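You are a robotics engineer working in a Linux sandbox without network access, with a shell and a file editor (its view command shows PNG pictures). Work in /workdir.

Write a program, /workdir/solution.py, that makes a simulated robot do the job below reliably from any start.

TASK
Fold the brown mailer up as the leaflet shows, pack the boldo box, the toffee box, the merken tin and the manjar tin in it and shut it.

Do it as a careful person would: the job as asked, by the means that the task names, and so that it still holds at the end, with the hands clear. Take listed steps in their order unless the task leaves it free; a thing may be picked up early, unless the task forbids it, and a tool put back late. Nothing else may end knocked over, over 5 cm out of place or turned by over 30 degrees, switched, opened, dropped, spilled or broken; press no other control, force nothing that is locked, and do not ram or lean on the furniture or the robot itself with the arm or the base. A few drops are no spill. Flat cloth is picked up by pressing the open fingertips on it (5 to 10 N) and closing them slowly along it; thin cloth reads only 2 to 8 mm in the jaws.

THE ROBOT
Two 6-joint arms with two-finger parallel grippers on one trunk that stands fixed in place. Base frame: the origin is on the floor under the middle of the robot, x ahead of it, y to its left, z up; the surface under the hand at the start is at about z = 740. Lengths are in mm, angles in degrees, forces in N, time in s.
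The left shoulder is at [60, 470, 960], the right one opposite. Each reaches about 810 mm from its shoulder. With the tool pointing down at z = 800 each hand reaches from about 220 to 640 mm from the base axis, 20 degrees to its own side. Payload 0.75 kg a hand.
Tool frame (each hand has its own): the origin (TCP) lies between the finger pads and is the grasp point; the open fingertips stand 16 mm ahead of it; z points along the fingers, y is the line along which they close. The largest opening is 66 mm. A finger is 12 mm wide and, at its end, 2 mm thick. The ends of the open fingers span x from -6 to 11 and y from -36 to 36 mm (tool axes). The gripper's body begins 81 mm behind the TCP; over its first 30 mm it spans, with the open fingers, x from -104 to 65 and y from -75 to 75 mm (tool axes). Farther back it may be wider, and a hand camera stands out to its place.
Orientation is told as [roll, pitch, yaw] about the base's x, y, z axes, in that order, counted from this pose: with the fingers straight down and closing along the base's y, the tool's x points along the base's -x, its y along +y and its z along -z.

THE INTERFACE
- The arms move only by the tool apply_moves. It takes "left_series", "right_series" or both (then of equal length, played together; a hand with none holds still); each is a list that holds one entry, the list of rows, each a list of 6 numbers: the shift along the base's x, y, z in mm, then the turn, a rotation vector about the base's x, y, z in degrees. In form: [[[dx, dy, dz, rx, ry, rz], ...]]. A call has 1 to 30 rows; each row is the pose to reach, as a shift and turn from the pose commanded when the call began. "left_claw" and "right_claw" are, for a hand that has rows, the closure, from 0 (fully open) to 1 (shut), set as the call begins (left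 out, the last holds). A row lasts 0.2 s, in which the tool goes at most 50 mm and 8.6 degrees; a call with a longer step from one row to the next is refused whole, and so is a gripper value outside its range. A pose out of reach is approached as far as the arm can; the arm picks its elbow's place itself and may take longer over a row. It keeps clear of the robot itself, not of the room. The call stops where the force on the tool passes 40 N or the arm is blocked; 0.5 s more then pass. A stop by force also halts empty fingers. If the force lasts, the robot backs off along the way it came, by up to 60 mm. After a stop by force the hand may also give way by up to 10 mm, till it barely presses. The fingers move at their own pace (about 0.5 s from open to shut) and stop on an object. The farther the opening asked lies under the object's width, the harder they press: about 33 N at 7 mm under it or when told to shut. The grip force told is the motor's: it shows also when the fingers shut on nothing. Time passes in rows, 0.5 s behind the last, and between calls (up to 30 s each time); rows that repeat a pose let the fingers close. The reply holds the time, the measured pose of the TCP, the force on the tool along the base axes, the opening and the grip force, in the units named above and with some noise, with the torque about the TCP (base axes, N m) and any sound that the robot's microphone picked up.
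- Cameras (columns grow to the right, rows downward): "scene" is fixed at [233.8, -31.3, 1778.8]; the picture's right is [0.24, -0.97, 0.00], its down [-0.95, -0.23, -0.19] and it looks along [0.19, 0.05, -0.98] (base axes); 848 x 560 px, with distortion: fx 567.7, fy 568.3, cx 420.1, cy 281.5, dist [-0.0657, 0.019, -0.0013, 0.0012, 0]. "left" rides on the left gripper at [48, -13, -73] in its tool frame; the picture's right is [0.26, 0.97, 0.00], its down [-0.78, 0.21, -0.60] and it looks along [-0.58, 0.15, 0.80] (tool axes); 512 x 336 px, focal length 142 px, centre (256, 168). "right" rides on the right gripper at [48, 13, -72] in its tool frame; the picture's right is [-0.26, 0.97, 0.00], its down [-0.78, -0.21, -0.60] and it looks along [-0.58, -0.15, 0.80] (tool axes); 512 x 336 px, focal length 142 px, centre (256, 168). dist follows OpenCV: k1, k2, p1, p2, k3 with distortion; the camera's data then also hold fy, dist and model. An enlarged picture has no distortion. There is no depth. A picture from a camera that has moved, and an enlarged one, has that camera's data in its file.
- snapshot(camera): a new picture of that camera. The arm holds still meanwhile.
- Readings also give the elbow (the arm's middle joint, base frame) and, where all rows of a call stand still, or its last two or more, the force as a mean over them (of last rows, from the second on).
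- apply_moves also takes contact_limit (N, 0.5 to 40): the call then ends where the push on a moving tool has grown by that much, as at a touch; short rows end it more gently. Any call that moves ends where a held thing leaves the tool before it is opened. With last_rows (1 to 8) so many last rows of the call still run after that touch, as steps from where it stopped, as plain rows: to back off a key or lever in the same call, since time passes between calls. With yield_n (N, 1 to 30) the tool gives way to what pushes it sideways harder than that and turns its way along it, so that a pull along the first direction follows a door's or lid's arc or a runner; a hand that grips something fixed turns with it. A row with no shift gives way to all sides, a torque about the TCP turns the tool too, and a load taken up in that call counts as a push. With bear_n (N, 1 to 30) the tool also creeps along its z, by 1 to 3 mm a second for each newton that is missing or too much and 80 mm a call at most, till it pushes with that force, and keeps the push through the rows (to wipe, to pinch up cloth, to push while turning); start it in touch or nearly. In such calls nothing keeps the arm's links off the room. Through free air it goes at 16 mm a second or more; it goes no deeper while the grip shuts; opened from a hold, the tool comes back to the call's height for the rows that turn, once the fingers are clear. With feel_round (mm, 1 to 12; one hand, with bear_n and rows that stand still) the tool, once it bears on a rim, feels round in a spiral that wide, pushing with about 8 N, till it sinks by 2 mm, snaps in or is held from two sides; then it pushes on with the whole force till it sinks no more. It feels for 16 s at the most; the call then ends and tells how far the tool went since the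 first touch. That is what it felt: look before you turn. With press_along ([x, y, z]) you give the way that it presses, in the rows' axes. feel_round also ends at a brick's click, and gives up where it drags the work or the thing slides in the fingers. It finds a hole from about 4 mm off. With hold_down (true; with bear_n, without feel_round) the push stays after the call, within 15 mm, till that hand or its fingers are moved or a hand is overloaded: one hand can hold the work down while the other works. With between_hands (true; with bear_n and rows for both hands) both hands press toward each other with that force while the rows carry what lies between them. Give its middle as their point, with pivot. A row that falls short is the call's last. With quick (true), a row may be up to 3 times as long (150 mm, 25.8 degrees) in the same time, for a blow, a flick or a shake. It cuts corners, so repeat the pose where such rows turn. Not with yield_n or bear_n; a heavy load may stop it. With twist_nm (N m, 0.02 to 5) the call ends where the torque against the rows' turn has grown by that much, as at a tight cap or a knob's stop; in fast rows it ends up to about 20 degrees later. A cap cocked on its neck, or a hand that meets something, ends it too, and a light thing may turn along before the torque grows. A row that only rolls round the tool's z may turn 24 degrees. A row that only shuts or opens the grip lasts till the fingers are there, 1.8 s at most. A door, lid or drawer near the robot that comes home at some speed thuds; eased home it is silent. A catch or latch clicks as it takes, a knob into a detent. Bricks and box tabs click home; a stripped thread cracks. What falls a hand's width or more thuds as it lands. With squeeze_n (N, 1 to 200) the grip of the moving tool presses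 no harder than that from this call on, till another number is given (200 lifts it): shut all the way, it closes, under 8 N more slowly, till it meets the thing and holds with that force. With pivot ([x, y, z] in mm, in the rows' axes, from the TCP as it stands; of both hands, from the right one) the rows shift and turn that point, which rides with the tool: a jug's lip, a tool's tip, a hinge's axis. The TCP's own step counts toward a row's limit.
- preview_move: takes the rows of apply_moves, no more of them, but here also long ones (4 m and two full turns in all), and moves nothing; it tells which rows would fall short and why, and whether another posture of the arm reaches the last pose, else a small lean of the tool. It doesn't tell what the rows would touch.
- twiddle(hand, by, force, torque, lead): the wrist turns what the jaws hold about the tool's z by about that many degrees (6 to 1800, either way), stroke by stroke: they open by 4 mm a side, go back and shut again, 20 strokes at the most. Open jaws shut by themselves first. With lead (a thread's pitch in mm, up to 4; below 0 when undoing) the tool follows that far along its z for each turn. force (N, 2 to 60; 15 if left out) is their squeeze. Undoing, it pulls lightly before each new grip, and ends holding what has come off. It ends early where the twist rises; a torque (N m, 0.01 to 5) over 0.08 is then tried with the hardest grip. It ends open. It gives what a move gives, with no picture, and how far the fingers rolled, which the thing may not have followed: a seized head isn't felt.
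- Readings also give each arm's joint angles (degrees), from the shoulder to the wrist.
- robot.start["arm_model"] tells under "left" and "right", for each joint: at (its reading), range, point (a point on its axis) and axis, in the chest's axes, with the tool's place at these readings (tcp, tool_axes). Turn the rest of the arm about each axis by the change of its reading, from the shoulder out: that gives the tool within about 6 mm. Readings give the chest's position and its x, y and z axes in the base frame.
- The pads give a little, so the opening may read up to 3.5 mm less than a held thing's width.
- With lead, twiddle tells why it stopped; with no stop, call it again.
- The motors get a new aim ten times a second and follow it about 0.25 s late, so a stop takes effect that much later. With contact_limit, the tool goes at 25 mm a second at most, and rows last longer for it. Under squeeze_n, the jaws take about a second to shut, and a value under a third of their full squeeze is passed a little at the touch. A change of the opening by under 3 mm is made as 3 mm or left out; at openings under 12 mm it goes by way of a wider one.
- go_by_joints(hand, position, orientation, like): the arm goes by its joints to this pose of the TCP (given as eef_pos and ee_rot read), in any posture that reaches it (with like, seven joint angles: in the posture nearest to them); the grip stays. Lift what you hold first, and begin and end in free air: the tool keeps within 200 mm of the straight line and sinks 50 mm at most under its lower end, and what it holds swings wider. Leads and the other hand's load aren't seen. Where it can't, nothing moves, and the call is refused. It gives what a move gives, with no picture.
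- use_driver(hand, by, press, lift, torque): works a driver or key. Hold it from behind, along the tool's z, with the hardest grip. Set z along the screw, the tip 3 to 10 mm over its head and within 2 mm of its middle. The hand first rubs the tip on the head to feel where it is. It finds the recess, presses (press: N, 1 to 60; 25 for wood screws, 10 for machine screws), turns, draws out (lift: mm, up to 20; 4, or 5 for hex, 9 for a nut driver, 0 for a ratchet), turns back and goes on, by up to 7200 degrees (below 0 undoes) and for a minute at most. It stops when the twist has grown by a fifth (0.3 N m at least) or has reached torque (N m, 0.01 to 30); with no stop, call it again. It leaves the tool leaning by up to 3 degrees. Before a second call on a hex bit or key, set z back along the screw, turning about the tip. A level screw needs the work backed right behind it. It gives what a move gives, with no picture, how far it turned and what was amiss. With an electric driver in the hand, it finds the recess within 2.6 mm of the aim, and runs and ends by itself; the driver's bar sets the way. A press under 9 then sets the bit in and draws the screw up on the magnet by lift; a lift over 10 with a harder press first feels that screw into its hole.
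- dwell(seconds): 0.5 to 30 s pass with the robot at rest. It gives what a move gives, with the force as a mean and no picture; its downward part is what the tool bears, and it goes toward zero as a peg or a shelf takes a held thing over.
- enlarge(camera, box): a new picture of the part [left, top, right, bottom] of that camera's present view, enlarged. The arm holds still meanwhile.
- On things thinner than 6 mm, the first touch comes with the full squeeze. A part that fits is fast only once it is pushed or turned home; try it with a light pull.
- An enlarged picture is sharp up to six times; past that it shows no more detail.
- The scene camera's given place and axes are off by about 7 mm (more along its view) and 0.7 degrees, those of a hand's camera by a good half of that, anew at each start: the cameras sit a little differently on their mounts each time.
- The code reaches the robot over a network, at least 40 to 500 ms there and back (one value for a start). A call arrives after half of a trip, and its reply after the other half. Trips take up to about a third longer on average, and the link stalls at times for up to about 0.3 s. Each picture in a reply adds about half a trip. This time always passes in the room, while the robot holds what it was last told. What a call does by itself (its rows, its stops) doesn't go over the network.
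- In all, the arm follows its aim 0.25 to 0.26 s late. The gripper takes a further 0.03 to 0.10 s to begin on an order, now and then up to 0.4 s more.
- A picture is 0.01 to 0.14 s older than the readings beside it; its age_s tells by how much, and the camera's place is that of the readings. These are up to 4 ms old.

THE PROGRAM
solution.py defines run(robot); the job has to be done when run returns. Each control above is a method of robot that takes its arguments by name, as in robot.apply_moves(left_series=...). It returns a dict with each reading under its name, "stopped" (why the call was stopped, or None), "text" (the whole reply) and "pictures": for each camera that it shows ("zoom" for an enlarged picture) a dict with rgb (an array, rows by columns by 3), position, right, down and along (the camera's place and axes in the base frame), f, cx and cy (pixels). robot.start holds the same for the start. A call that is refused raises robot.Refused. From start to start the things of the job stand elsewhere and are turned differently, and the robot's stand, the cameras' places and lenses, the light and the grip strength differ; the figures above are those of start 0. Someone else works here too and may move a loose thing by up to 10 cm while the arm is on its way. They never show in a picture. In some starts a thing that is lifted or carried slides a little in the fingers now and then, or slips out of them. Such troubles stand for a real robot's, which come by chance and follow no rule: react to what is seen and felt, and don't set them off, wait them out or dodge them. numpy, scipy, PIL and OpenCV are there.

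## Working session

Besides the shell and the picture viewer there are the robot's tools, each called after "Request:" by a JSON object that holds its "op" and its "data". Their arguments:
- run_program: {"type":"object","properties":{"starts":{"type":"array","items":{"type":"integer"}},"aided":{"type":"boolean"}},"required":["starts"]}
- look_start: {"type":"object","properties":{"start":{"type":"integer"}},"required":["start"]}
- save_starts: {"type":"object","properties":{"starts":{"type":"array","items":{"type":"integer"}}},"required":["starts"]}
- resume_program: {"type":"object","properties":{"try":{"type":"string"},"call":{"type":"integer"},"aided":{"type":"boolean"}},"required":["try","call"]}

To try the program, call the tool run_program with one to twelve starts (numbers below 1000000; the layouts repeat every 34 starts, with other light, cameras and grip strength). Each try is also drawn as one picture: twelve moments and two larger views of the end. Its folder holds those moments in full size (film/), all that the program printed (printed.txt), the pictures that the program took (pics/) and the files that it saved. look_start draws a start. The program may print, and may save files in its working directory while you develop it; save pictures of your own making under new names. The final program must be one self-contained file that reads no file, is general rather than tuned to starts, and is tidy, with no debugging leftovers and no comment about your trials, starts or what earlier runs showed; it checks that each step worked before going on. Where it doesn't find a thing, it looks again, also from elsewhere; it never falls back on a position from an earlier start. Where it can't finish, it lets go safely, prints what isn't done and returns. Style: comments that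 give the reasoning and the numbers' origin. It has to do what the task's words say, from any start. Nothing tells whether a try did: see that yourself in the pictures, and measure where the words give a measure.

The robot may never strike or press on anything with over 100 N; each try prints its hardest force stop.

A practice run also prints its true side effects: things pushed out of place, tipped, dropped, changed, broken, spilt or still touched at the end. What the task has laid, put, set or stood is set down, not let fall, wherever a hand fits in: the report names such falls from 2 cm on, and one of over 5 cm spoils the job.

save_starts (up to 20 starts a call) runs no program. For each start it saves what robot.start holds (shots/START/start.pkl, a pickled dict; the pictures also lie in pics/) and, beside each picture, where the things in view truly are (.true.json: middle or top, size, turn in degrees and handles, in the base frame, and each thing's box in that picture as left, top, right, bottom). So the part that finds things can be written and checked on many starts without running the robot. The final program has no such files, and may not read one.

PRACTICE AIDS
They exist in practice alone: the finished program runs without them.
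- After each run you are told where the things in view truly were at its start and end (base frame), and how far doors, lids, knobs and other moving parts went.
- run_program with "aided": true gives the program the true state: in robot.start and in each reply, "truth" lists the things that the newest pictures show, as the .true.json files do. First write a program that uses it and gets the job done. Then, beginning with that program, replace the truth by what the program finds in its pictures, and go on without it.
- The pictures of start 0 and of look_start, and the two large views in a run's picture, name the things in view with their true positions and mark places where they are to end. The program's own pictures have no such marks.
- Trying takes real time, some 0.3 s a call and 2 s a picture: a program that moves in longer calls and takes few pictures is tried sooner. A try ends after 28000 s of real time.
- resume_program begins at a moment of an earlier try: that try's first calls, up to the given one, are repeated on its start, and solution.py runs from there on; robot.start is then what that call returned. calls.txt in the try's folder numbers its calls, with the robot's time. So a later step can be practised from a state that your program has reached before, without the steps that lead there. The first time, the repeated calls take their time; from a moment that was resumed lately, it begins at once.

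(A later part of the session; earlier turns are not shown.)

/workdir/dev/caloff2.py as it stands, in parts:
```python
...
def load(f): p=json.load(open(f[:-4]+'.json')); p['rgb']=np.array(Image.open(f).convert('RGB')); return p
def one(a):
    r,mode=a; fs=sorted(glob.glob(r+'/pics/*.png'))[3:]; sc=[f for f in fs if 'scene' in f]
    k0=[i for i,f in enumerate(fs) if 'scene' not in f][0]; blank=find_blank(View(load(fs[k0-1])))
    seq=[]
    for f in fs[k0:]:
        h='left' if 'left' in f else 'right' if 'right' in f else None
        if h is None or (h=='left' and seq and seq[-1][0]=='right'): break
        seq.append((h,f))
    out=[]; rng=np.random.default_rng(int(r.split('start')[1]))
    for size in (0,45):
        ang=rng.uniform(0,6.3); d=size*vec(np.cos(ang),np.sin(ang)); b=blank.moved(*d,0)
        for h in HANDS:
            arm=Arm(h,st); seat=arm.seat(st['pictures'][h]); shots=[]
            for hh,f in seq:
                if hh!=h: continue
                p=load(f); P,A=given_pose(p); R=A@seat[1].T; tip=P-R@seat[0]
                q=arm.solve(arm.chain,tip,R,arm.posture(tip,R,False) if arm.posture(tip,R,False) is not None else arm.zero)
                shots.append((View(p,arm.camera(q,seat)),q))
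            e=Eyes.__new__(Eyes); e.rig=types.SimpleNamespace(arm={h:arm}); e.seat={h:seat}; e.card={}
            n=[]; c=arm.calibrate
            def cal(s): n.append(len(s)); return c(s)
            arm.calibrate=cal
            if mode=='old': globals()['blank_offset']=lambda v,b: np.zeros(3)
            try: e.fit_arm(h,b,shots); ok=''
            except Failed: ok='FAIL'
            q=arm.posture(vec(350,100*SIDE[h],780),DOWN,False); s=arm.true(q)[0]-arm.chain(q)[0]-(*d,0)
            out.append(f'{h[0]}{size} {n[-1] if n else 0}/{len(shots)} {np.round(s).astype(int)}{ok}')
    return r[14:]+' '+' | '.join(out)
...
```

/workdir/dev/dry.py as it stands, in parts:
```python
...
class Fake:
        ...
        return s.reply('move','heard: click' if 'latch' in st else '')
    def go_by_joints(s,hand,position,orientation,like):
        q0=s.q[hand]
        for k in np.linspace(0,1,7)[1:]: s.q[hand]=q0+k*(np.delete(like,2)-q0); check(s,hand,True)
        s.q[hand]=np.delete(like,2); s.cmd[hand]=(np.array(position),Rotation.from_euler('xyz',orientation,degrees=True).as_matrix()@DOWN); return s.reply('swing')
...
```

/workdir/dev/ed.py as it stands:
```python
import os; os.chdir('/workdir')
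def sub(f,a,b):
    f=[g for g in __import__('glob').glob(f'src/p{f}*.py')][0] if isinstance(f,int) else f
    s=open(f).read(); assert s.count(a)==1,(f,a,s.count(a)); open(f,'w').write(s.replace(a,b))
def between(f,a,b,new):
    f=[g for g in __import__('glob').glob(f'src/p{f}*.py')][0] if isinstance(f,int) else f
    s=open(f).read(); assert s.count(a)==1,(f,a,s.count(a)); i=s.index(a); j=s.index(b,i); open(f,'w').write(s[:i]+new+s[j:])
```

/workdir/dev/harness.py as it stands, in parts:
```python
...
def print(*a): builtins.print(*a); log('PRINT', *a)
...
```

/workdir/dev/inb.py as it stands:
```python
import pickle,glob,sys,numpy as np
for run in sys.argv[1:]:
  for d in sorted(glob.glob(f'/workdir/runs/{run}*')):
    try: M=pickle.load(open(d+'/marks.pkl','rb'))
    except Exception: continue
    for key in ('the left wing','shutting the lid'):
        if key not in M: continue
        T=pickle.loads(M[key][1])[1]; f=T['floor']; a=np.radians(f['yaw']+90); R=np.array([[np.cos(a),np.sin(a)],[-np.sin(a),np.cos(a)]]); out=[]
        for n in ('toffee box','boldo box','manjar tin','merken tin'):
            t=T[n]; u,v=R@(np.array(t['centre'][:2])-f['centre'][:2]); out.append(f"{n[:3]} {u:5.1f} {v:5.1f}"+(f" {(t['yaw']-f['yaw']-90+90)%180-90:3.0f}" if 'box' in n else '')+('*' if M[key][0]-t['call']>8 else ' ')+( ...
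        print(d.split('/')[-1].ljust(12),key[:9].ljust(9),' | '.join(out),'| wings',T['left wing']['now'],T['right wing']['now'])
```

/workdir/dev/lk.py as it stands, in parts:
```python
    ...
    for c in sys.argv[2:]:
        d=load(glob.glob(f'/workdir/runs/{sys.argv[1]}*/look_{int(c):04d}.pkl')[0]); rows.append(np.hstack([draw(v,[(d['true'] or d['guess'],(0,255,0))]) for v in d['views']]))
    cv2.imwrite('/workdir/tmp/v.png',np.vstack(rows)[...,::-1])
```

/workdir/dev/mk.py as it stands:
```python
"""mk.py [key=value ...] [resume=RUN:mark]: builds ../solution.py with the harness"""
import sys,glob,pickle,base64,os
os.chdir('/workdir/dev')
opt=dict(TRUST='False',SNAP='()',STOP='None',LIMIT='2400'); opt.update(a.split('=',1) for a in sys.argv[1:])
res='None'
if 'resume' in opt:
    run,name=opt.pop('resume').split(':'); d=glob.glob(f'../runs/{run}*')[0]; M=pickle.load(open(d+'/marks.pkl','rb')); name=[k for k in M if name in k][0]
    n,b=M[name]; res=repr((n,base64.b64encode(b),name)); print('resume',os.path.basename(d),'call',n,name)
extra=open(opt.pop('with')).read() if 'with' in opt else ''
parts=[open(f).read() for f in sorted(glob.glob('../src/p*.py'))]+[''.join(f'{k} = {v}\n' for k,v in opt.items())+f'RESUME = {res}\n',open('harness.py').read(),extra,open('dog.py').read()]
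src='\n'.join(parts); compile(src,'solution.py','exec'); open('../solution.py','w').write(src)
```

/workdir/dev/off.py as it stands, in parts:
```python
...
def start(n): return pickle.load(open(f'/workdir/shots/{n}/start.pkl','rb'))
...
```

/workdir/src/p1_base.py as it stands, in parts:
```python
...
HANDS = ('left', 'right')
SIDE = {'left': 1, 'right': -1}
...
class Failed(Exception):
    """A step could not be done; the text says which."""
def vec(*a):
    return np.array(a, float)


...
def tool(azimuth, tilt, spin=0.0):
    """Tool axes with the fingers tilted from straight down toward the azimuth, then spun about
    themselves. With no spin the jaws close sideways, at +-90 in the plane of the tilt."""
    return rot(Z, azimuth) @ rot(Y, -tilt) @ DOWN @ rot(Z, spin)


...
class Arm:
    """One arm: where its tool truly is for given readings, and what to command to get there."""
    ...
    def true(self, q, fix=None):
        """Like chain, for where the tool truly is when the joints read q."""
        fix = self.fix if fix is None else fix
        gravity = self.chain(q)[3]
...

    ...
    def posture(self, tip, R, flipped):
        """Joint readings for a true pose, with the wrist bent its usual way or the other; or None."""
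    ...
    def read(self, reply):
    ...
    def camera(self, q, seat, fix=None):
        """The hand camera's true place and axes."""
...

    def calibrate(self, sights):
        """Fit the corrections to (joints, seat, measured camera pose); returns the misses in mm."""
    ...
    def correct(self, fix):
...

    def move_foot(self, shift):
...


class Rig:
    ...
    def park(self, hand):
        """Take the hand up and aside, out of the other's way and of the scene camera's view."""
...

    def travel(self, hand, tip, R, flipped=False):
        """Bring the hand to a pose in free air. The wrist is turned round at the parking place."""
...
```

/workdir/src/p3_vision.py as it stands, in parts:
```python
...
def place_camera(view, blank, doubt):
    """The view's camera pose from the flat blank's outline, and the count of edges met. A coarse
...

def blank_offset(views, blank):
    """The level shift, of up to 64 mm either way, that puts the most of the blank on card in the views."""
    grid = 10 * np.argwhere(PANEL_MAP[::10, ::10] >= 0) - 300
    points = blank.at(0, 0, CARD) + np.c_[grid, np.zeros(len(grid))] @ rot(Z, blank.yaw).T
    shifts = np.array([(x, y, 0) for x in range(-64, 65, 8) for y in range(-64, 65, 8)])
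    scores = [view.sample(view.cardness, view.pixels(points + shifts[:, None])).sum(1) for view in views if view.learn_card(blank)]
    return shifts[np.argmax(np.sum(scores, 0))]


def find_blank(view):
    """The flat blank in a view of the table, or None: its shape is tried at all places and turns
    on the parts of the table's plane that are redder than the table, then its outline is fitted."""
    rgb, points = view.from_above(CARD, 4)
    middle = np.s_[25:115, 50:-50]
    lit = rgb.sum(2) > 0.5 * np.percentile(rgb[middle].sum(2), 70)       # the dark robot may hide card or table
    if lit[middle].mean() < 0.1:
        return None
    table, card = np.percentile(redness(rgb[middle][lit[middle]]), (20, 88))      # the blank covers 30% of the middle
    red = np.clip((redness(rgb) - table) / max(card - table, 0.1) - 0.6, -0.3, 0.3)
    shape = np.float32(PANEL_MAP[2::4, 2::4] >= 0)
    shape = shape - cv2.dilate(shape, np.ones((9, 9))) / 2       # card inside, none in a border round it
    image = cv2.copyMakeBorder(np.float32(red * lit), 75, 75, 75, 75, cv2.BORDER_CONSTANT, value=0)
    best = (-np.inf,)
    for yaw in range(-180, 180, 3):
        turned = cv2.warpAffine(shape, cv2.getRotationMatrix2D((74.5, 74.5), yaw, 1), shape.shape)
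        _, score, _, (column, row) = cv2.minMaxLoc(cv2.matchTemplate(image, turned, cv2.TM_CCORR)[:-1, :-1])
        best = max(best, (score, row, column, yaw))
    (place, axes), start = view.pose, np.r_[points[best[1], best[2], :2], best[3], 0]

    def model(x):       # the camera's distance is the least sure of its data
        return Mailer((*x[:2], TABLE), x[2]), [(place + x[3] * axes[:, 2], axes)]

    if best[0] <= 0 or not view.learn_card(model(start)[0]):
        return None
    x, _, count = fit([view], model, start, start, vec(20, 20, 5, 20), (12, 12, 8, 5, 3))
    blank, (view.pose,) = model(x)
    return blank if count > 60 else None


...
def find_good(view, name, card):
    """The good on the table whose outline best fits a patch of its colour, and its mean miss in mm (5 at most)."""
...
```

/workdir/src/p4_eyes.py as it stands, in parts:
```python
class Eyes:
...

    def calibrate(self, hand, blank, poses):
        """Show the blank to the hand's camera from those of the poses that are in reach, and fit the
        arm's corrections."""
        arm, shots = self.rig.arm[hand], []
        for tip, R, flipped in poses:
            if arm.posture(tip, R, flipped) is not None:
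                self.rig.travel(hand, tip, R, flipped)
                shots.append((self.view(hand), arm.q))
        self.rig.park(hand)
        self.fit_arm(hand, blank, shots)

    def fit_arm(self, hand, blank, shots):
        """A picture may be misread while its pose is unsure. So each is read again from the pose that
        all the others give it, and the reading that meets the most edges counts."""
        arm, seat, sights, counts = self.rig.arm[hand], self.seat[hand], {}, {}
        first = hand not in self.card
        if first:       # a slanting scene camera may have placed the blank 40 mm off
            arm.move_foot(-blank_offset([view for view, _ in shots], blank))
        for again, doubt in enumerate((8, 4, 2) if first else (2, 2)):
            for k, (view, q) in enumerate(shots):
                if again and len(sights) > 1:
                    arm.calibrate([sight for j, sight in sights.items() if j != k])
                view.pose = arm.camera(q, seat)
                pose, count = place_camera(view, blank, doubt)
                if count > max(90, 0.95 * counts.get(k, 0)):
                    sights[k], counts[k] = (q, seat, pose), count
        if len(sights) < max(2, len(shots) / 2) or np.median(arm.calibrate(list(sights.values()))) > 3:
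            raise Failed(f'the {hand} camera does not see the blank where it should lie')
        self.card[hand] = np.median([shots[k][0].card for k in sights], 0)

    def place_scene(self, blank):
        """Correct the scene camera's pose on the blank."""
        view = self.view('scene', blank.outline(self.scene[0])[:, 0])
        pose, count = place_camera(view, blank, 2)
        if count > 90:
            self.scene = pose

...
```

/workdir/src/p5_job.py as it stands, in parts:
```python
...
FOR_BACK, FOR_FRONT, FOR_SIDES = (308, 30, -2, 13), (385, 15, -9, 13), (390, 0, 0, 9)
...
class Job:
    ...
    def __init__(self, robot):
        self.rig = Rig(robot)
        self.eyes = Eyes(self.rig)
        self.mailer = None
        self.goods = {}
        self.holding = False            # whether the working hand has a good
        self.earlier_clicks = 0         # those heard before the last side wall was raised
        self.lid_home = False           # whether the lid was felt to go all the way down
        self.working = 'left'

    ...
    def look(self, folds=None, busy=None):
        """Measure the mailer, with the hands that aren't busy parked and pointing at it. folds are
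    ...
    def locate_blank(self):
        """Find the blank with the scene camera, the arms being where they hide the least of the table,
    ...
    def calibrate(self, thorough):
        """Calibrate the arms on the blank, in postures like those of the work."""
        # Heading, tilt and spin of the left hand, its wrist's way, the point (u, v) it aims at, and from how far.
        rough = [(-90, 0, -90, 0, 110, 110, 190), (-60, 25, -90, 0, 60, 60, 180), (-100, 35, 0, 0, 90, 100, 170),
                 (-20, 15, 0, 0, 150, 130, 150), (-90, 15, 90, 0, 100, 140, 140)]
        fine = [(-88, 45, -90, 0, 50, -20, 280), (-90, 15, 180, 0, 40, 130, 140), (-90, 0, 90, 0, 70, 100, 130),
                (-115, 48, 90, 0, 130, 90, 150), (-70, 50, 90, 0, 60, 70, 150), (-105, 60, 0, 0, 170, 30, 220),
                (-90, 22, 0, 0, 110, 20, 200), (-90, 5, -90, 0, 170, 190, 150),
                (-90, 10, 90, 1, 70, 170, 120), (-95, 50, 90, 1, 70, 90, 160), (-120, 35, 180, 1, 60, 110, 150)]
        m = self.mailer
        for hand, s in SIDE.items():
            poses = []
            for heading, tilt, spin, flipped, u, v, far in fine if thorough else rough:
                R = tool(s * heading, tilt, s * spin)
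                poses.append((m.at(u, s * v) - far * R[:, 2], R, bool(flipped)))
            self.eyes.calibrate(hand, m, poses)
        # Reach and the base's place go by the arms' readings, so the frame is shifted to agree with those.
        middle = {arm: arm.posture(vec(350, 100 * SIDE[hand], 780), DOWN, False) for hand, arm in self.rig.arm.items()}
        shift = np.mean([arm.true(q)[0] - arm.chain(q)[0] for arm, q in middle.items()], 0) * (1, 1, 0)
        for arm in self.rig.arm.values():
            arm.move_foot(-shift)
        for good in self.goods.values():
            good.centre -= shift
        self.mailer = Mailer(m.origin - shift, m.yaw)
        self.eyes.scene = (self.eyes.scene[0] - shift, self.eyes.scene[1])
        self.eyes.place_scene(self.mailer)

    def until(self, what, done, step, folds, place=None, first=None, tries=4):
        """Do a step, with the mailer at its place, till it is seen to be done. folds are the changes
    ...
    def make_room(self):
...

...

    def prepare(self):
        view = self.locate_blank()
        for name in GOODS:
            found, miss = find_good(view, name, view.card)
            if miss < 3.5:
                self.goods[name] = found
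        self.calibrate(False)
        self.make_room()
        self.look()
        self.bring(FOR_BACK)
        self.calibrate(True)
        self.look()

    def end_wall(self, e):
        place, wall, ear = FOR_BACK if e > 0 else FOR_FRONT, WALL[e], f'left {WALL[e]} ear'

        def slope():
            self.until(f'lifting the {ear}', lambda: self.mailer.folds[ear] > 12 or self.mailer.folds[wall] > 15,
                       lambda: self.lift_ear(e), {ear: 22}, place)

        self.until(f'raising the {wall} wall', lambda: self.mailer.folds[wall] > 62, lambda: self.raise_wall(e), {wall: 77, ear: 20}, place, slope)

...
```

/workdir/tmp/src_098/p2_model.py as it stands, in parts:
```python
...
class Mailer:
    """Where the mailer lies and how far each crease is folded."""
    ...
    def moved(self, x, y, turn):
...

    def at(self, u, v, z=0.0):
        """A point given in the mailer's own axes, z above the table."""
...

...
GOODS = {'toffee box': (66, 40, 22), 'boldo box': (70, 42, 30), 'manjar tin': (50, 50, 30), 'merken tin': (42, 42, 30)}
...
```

```bash
cd /workdir/dev; time OMP_NUM_THREADS=1 timeout 400 python3 caloff2.py 098,096 new | cut -c1-150
cat > reachc.py <<'E'
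exec(open('/workdir/dev/off.py').read()); import json
st=start(112); arms={h:Arm(h,st) for h in HANDS}
rough = [(-90, 0, -90, 0, 110, 110, 190), (-60, 25, -90, 0, 60, 60, 180), (-100, 35, 0, 0, 90, 100, 170),(-20, 15, 0, 0, 150, 130, 150), (-90, 15, 90, 0, 100, 140, 140)]
def cnt(m):
    o=[]
    for h,s in SIDE.items():
        o.append(''.join('1' if arms[h].posture(m.at(u,s*v)-far*tool(s*he,t,s*sp)[:,2],tool(s*he,t,s*sp),False) is not None else '.' for he,t,sp,f,u,v,far in rough))
    return o
for n in range(34):
    j=json.load(open(f'/workdir/shots/{n}/pics/000_scene.true.json')); j=j if isinstance(j,list) else j['things']
    t=[t for t in j if t['name']=='brown mailer'][0]; m=Mailer((*t['centre'][:2],740),t['yaw']+90); c=cnt(m)
    if min(k.count('1') for k in c)<5: print(n,m.origin[:2],m.yaw,c)
for x,y,a in ((400,160,30),(400,160,0),(400,160,-30),(400,-160,-30),(420,0,0),(230,160,30),(230,-160,30)): print(x,y,a,cnt(Mailer((x,y,740),a)))
E
timeout 150 python3 reachc.py
```

```text
098_start104 l0 5/5 [ 9  1 -2] | r0 5/5 [ 2  2 -1] | l45 5/5 [ 9  0 -2] | r45 5/5 [ 3  3 -1]
098_start105 l0 5/5 [-10  -4  -1] | r0 5/5 [-13   3  -1] | l45 5/5 [-10  -5   0] | r45 5/5 [-13   3  -1]
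098_start106 l0 2/2 [11 -8 -1] | r0 0/4 [37 12 -3]FAIL | l45 2/2 [  5 -12   0] | r45 4/4 [ 9 -6 -2]
098_start108 l0 5/5 [  3 -22   1] | r0 5/5 [  8 -15  -1] | l45 5/5 [  4 -21   1] | r45 5/5 [  9 -15   0]
098_start109 l0 0/4 [13 20 -3]FAIL | r0 0/5 [29 28 -3]FAIL | l45 0/4 [12 26 -3]FAIL | r45 0/5 [36 33 -3]FAIL
098_start110 l0 5/5 [ -7 -13  -4] | r0 5/5 [-4 -3 -1] | l45 5/5 [ -6 -13  -3] | r45 5/5 [-4 -2 -2]
098_start113 l0 4/4 [-8 -5 -3] | r0 2/2 [-10   1  -3] | l45 4/4 [-8 -6 -2] | r45 2/2 [-10  -1  -3]
098_start114 l0 0/5 [ 13 -60  -3]FAIL | r0 5/5 [ 1 -4 -4] | l45 0/5 [  9 -55  -3]FAIL | r45 5/5 [ 1 -4 -3]
098_start117 l0 5/5 [-10  -9   0] | r0 5/5 [-7  6 -3] | l45 0/5 [ 13 -17  -3]FAIL | r45 5/5 [-7  6 -3]
098_start120 l0 5/5 [ 16 -13   2] | r0 5/5 [20 -4 -3] | l45 5/5 [ 16 -14   2] | r45 5/5 [20 -4 -3]
098_start121 l0 5/5 [-16  30  -4] | r0 5/5 [-18  31  -2] | l45 5/5 [-15  30  -4] | r45 5/5 [-18  31  -2]
096_start17 l0 5/5 [ 4 -7 -5] | r0 5/5 [ 1 -4 -2] | l45 5/5 [ 3 -7 -5] | r45 5/5 [ 1 -5 -2]
096_start26 l0 2/2 [-10   4  -5] | r0 4/4 [-11  14  -3] | l45 2/2 [-12   1  -5] | r45 4/4 [-12  13  -3]
096_start34 l0 4/4 [ 5  1 -4] | r0 5/5 [ 9  1 -3] | l45 4/4 [ 5  1 -3] | r45 5/5 [ 9  0 -3]
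096_start38 l0 3/3 [-9 10 -3] | r0 4/4 [-12  12   1] | l45 3/3 [-10   8  -4] | r45 4/4 [-12  12   1]
096_start39 l0 5/5 [-16  15  -1] | r0 5/5 [-15  25  -3] | l45 5/5 [-16  15  -1] | r45 5/5 [-15  25  -3]
096_start43 l0 5/5 [-1 17  0] | r0 5/5 [-3 13  0] | l45 5/5 [-1 17  0] | r45 5/5 [-3 13  0]
096_start44 l0 5/5 [13  7 -3] | r0 4/4 [12  9 -4] | l45 5/5 [14  7 -3] | r45 4/4 [12  8 -3]
096_start47 l0 5/5 [13  4  0] | r0 5/5 [12 13 -2] | l45 5/5 [12  3  0] | r45 5/5 [11 14 -2]
096_start48 l0 5/5 [-6 -4 -1] | r0 5/5 [-8  8  0] | l45 5/5 [-6 -3 -1] | r45 5/5 [-7  8  0]
096_start49 l0 5/5 [10 -3  1] | r0 5/5 [14 13 -4] | l45 0/5 [ 34 -19  -3]FAIL | r45 5/5 [14 13 -4]
096_start50 l0 5/5 [-2  6 -2] | r0 5/5 [-4  5 -3] | l45 5/5 [-2  7 -2] | r45 5/5 [-3  5 -4]
096_start8 l0 5/5 [12 -1 -4] | r0 5/5 [16 11  1] | l45 5/5 [11 -2 -4] | r45 5/5 [17 12  1]
0 [347.  40.] -36.0 ['.1111', '11111']
4 [ 304. -147.] -28.0 ['.11..', '1111.']
11 [384.  99.] 23.0 ['1111.', '.11..']
21 [313.  46.] 26.0 ['11111', '.1111']
22 [362.  36.] 18.0 ['11111', '.1111']
26 [ 357. -134.] -26.0 ['.11..', '1111.']
28 [332.  84.] 11.0 ['11111', '.1111']
29 [333.   8.] -28.0 ['.1111', '11111']
30 [276. -87.] -17.0 ['.1111', '11111']
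33 [335.  77.] 11.0 ['11111', '.1111']
400 160 30 ['1111.', '.1...']
400 160 0 ['1111.', '.11.1']
400 160 -30 ['11111', '.1111']
400 -160 -30 ['.1...', '1111.']
420 0 0 ['.1111', '.1111']
230 160 30 ['1111.', '.11.1']
230 -160 30 ['11111', '11111']
real	2m6.707s
user	4m5.048s
sys	0m2.086s
```

```bash
cd /workdir/dev && python3 - <<'E'
exec(open('/workdir/dev/ed.py').read())
between(3,'def blank_offset(views','def find_blank(view','')
between(4,'    def calibrate(self, hand','    def place_scene(self','''    def calibrate(self, hand, blank, poses):
        """Show the blank to the hand's camera from the poses, and fit the arm's corrections."""
        arm, shots = self.rig.arm[hand], []
        for tip, R, flipped in poses:
            self.rig.travel(hand, tip, R, flipped)
            shots.append((self.view(hand), arm.q))
        self.rig.park(hand)
        self.fit_arm(hand, blank, shots)

    def fit_arm(self, hand, blank, shots):
        """A picture may be misread while its pose is unsure. So each is read again from the pose that
        all the others give it, and the reading that meets the most edges counts."""
        arm, seat, sights, counts = self.rig.arm[hand], self.seat[hand], {}, {}
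        first, earlier = hand not in self.card, arm.fix
        if first:       # a picture is read from up to 25 mm off; a slanting scene camera may err by twice that
            shifts = [vec(x, y, 0) for x in (0, -30, 30) for y in (0, -30, 30)]
            arm.move_foot(-max(shifts, key=lambda d: sum(place_camera(view, blank.moved(*d), 8)[1] for view, _ in shots)))
        for again, doubt in enumerate((8, 4, 2) if first else (2, 2)):
            for k, (view, q) in enumerate(shots):
                if again and len(sights) > 1:
                    arm.calibrate([sight for j, sight in sights.items() if j != k])
                view.pose = arm.camera(q, seat)
                pose, count = place_camera(view, blank, doubt)
                if count > max(90, 0.95 * counts.get(k, 0)):
                    sights[k], counts[k] = (q, seat, pose), count
        if len(sights) < max(2, len(shots) / 2) or np.median(arm.calibrate(list(sights.values()))) > 3:
            arm.correct(earlier)
            raise Failed(f'the {hand} camera does not see the blank where it should lie')
        self.card[hand] = np.median([shots[k][0].card for k in sights], 0)

''')
sub(5,'''                poses.append((m.at(u, s * v) - far * R[:, 2], R, bool(flipped)))
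''','''                # Till the blank has been fetched, a pose may have to be drawn toward the shoulder.
                tips = [m.at(u, s * v) - far * R[:, 2] + k * vec(-24, 32 * s, 0) for k in range(1 if thorough else 4)]
                poses += [(tip, R, flipped) for tip in tips if self.rig.arm[hand].posture(tip, R, flipped) is not None][:1]
''')
sub(5,'''        self.eyes.place_scene(self.mailer)
''','''        self.eyes.place_scene(self.mailer)
        self.calibrations += 1
''')
sub(5,'''        self.goods = {}
''','''        self.goods = {}
        self.calibrations = 0
''')
between(5,'    def prepare(self','    def end_wall(self','''    def survey(self):
        view = self.locate_blank()
        for name in GOODS:
            found, miss = find_good(view, name, view.card)
            if miss < 3.5:
                self.goods[name] = found
        self.calibrate(False)

    def prepare(self):
        self.until('the first calibration', lambda: self.calibrations > 0, self.survey, None, tries=3)
        self.make_room()
        self.look()
        self.until('the fine calibration', lambda: self.calibrations > 1, lambda: self.calibrate(True), {}, FOR_BACK, tries=3)

''')
E
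sed -i "/if mode=='old'/d" caloff2.py; time OMP_NUM_THREADS=1 timeout 560 python3 caloff2.py 098,102 new | cut -c1-150
```

```text
098_start104 l0 5/5 [ 9  1 -2] | r0 5/5 [ 2  2 -1] | l45 5/5 [ 8  0 -1] | r45 5/5 [ 3  3 -1]
098_start105 l0 5/5 [-10  -5  -1] | r0 5/5 [-13   3  -1] | l45 5/5 [-10  -5  -1] | r45 5/5 [-13   3  -1]
098_start106 l0 2/2 [11 -8 -1] | r0 4/4 [11 -8 -3] | l45 2/2 [  5 -12   0] | r45 4/4 [ 9 -6 -2]
098_start108 l0 5/5 [  3 -22   0] | r0 5/5 [  8 -15  -1] | l45 5/5 [  4 -21  -1] | r45 5/5 [  9 -15   0]
098_start109 l0 4/4 [16 -1 -7] | r0 5/5 [ 10 -10   3] | l45 4/4 [16 -1 -6] | r45 5/5 [ 10 -10   4]
098_start110 l0 5/5 [ -7 -13  -3] | r0 5/5 [-5 -3 -1] | l45 5/5 [ -6 -13  -4] | r45 5/5 [-4 -2 -2]
098_start113 l0 4/4 [-8 -5 -3] | r0 2/2 [-10   1  -3] | l45 4/4 [-8 -6 -4] | r45 2/2 [-10  -1  -3]
098_start114 l0 5/5 [ -6 -23   4] | r0 5/5 [ 1 -4 -4] | l45 5/5 [ -7 -24   5] | r45 5/5 [ 1 -4 -3]
098_start117 l0 5/5 [-10  -8   0] | r0 5/5 [-7  6 -3] | l45 5/5 [-10  -9   0] | r45 5/5 [-7  6 -3]
098_start120 l0 5/5 [ 16 -13   1] | r0 5/5 [21 -4 -3] | l45 5/5 [ 16 -14   2] | r45 5/5 [20 -4 -4]
098_start121 l0 5/5 [-16  30  -5] | r0 5/5 [-18  31  -3] | l45 0/5 [ 10 -39  -3]FAIL | r45 0/5 [ 10 -47  -3]FAIL
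102_start112 l0 5/5 [11  6 -4] | r0 4/4 [ 8  7 -2] | l45 5/5 [11  6 -4] | r45 4/4 [ 9  9 -2]
102_start113 l0 4/4 [-8 -5 -3] | r0 2/2 [-11   1  -2] | l45 4/4 [-9 -5 -4] | r45 2/2 [-11  -1  -2]
102_start121 l0 5/5 [-15  27  -4] | r0 5/5 [-17  28  -2] | l45 5/5 [-15  27  -4] | r45 0/5 [ 10 -47  -3]FAIL
102_start205 l0 5/5 [10  0 -2] | r0 5/5 [ 7 -1  0] | l45 5/5 [10 -1 -3] | r45 5/5 [ 7 -2  0]
102_start257 l0 5/5 [-27 -18  -3] | r0 5/5 [-25 -16  -2] | l45 5/5 [-28 -17  -3] | r45 5/5 [-25 -16  -2]
102_start31 l0 5/5 [  4 -14  -2] | r0 5/5 [ 6 -8 -1] | l45 5/5 [  4 -15  -3] | r45 5/5 [ 6 -8 -1]
real	3m46.291s
user	7m13.207s
sys	0m0.525s
```

```bash
cd /workdir/dev; python3 mk.py TRUST=True LIMIT=4000 >/dev/null; for n in 11 26; do timeout 200 python3 dry.py $n | grep -v "raise_wall\|tilt_wall\|push_ear\|bend_tuck" | head -8; done; python3 inb.py 102; python3 bs.py 102; grep -c "PRINT" ../runs/102*/log.txt
cat > endpics.py <<'E'
"""endpics.py RUN: for each try, the goods in the box and the last picture"""
import sys,glob
from PIL import Image, ImageDraw
rs=[r for r in sorted(glob.glob(f'/workdir/runs/{sys.argv[1]}*')) if len(glob.glob(r+'/pics/*.png'))>40]
W,H=270,230; im=Image.new('RGB',(6*W,(len(rs)+2)//3*H))
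import json
for k,r in enumerate(rs):
    fs=sorted(glob.glob(r+'/pics/*.png'),key=lambda f:int(f.split('/')[-1].split('_')[0]))
    sc=[f for f in fs if json.load(open(f[:-4]+'.json'))['position'][2]>1300]
    low=json.load(open(sc[-1][:-4]+'.json'))['position'][2]<1500
    if low: sc=[fs[fs.index(f)-1] for f in sc]
    for j,f in enumerate((sc[int(sys.argv[2]) if len(sys.argv)>2 else -3],sc[-1])):
        p=Image.open(f).convert('RGB'); p.thumbnail((W,H)); ImageDraw.Draw(p).text((3,3),r.split('start')[1],fill=(255,0,0)); im.paste(p,((k%3*2+j)*W,k//3*H))
im.save('/workdir/tmp/end.png')
E
python3 endpics.py 098
```

```text
The mailer is folded, packed and shut.
11 {'swing': 286, 'snapshot': 38, 'enlarge': 90, 'move': 323, 'dwell': 17} rows 2016
The mailer is folded, packed and shut.
26 {'swing': 288, 'snapshot': 39, 'enlarge': 90, 'move': 324, 'dwell': 17} rows 2046
102_start112 the left  tof  -2.9  61.1  -3  | bol   0.3  18.0   1  | man  27.2 -45.5  | mer -18.8 -47.7  | wings 0.1 0.0
102_start112 shutting  tof  -2.8  62.1  -3  | bol   0.6  18.0   1  | man  27.4 -45.0  | mer -18.7 -47.4  | wings 90.9 91.5
102_start113 the left  tof   4.1  62.9  -6  | bol  -2.8  14.1   2  | man  25.2 -45.4  | mer -20.8 -46.6  | wings 0.1 0.0
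102_start113 shutting  tof   4.1  63.9  -6  | bol  -1.7  15.0   2  | man  26.2 -44.5  | mer -20.8 -46.6  | wings 91.0 89.7
102_start205 the left  tof   3.1  60.9  -2  | bol   3.6  17.9   1  | man  27.4 -46.0  | mer -19.7 -47.3  | wings 0.0 0.0
102_start205 shutting  tof   3.2  60.9  -3  | bol   3.9  17.8   1  | man  27.6 -46.5  | mer -19.5 -48.0  | wings 92.0 91.4
102_start257 the left  tof  -1.0  59.0   0  | bol   3.3  17.9   0  | man  29.2 -45.5  | mer -18.8 -45.7  | wings 0.0 0.0
102_start257 shutting  tof   1.1  59.0  -1  | bol   3.6  17.9  -1  | man  28.4 -46.0  | mer -18.6 -46.4  | wings 92.6 89.7
102_start31  the left  tof   3.0  59.0  -2  | bol   0.3  17.0  -1  | man  27.2 -44.5  | mer -18.9 -49.7  | wings 0.0 0.1
102_start31  shutting  tof   3.1  58.9  -2  | bol   0.6  18.0  -1  | man  26.4 -45.0  | mer -19.7 -49.3  | wings 90.9 92.3
02_start112  dy   1.0 | grip z  9.2 | low z 13.6 e 0.8 F  9 | slid z 19.4 e 1.8 F -5 | set z 16.7 e 3.9 F  9 | tof, bol v 61 8
02_start113  dy   4.3 | grip z  8.2 | low z 12.4 e-0.4 F  5 | slid z 18.2 e 1.8 F -6 | set z 15.8 e 3.0 F  8 | tof, bol v 62 3
02_start205  dy   5.6 | grip z  9.4 | low z 14.8 e 2.0 F  9 | slid z 18.8 e-0.0 F -6 | set z 16.0 e 3.2 F  8 | tof, bol v 59 8
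02_start257  dy   6.9 | grip z  7.3 | low z 12.7 e-0.1 F  7 | slid z 17.1 e 0.4 F -7 | set z 15.4 e 2.6 F 10 | tof, bol v 57 7
102_start31  dy   6.8 | grip z  9.3 | low z 15.2 e 2.4 F 11 | slid z 18.9 e-0.2 F -6 | set z 15.2 e 2.4 F 10 | tof, bol v 56 4
../runs/102_start112/log.txt:1
../runs/102_start113/log.txt:1
../runs/102_start121/log.txt:1
../runs/102_start205/log.txt:1
../runs/102_start257/log.txt:1
../runs/102_start31/log.txt:1
```

View /workdir/tmp/end.png

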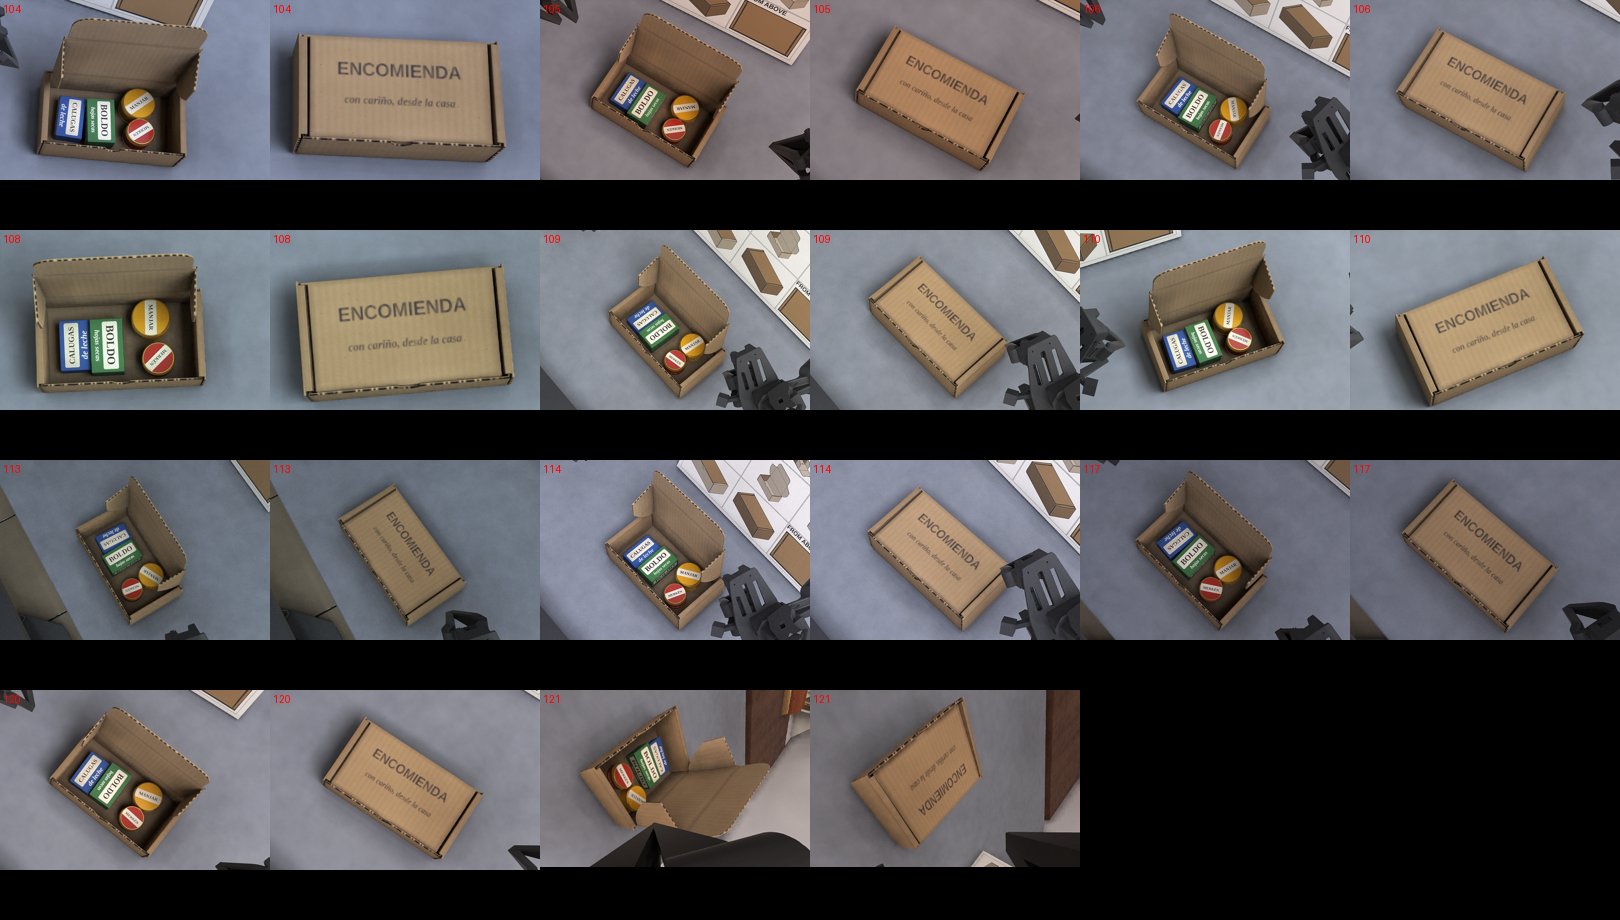

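```bash
cd /workdir; cat src/p*.py > solution.py; timeout 60 python3 -c "import solution; print('ok')"; rm -rf tmp/src_103; cp -r src tmp/src_103; wc -l solution.py; python3 -c "
for n in range(1020,1054): print(n, n%34, end=' | ')
"; grep -n "open(\|pickle\|truth\|LIMIT\|TRUST" solution.py
```

```text
ok
1778 solution.py
1020 0 | 1021 1 | 1022 2 | 1023 3 | 1024 4 | 1025 5 | 1026 6 | 1027 7 | 1028 8 | 1029 9 | 1030 10 | 1031 11 | 1032 12 | 1033 13 | 1034 14 | 1035 15 | 1036 16 | 1037 17 | 1038 18 | 1039 19 | 1040 20 | 1041 21 | 1042 22 | 1043 23 | 1044 24 | 1045 25 | 1046 26 | 1047 27 | 1048 28 | 1049 29 | 1050 30 | 1051 31 | 1052 32 | 1053 33 | 
```

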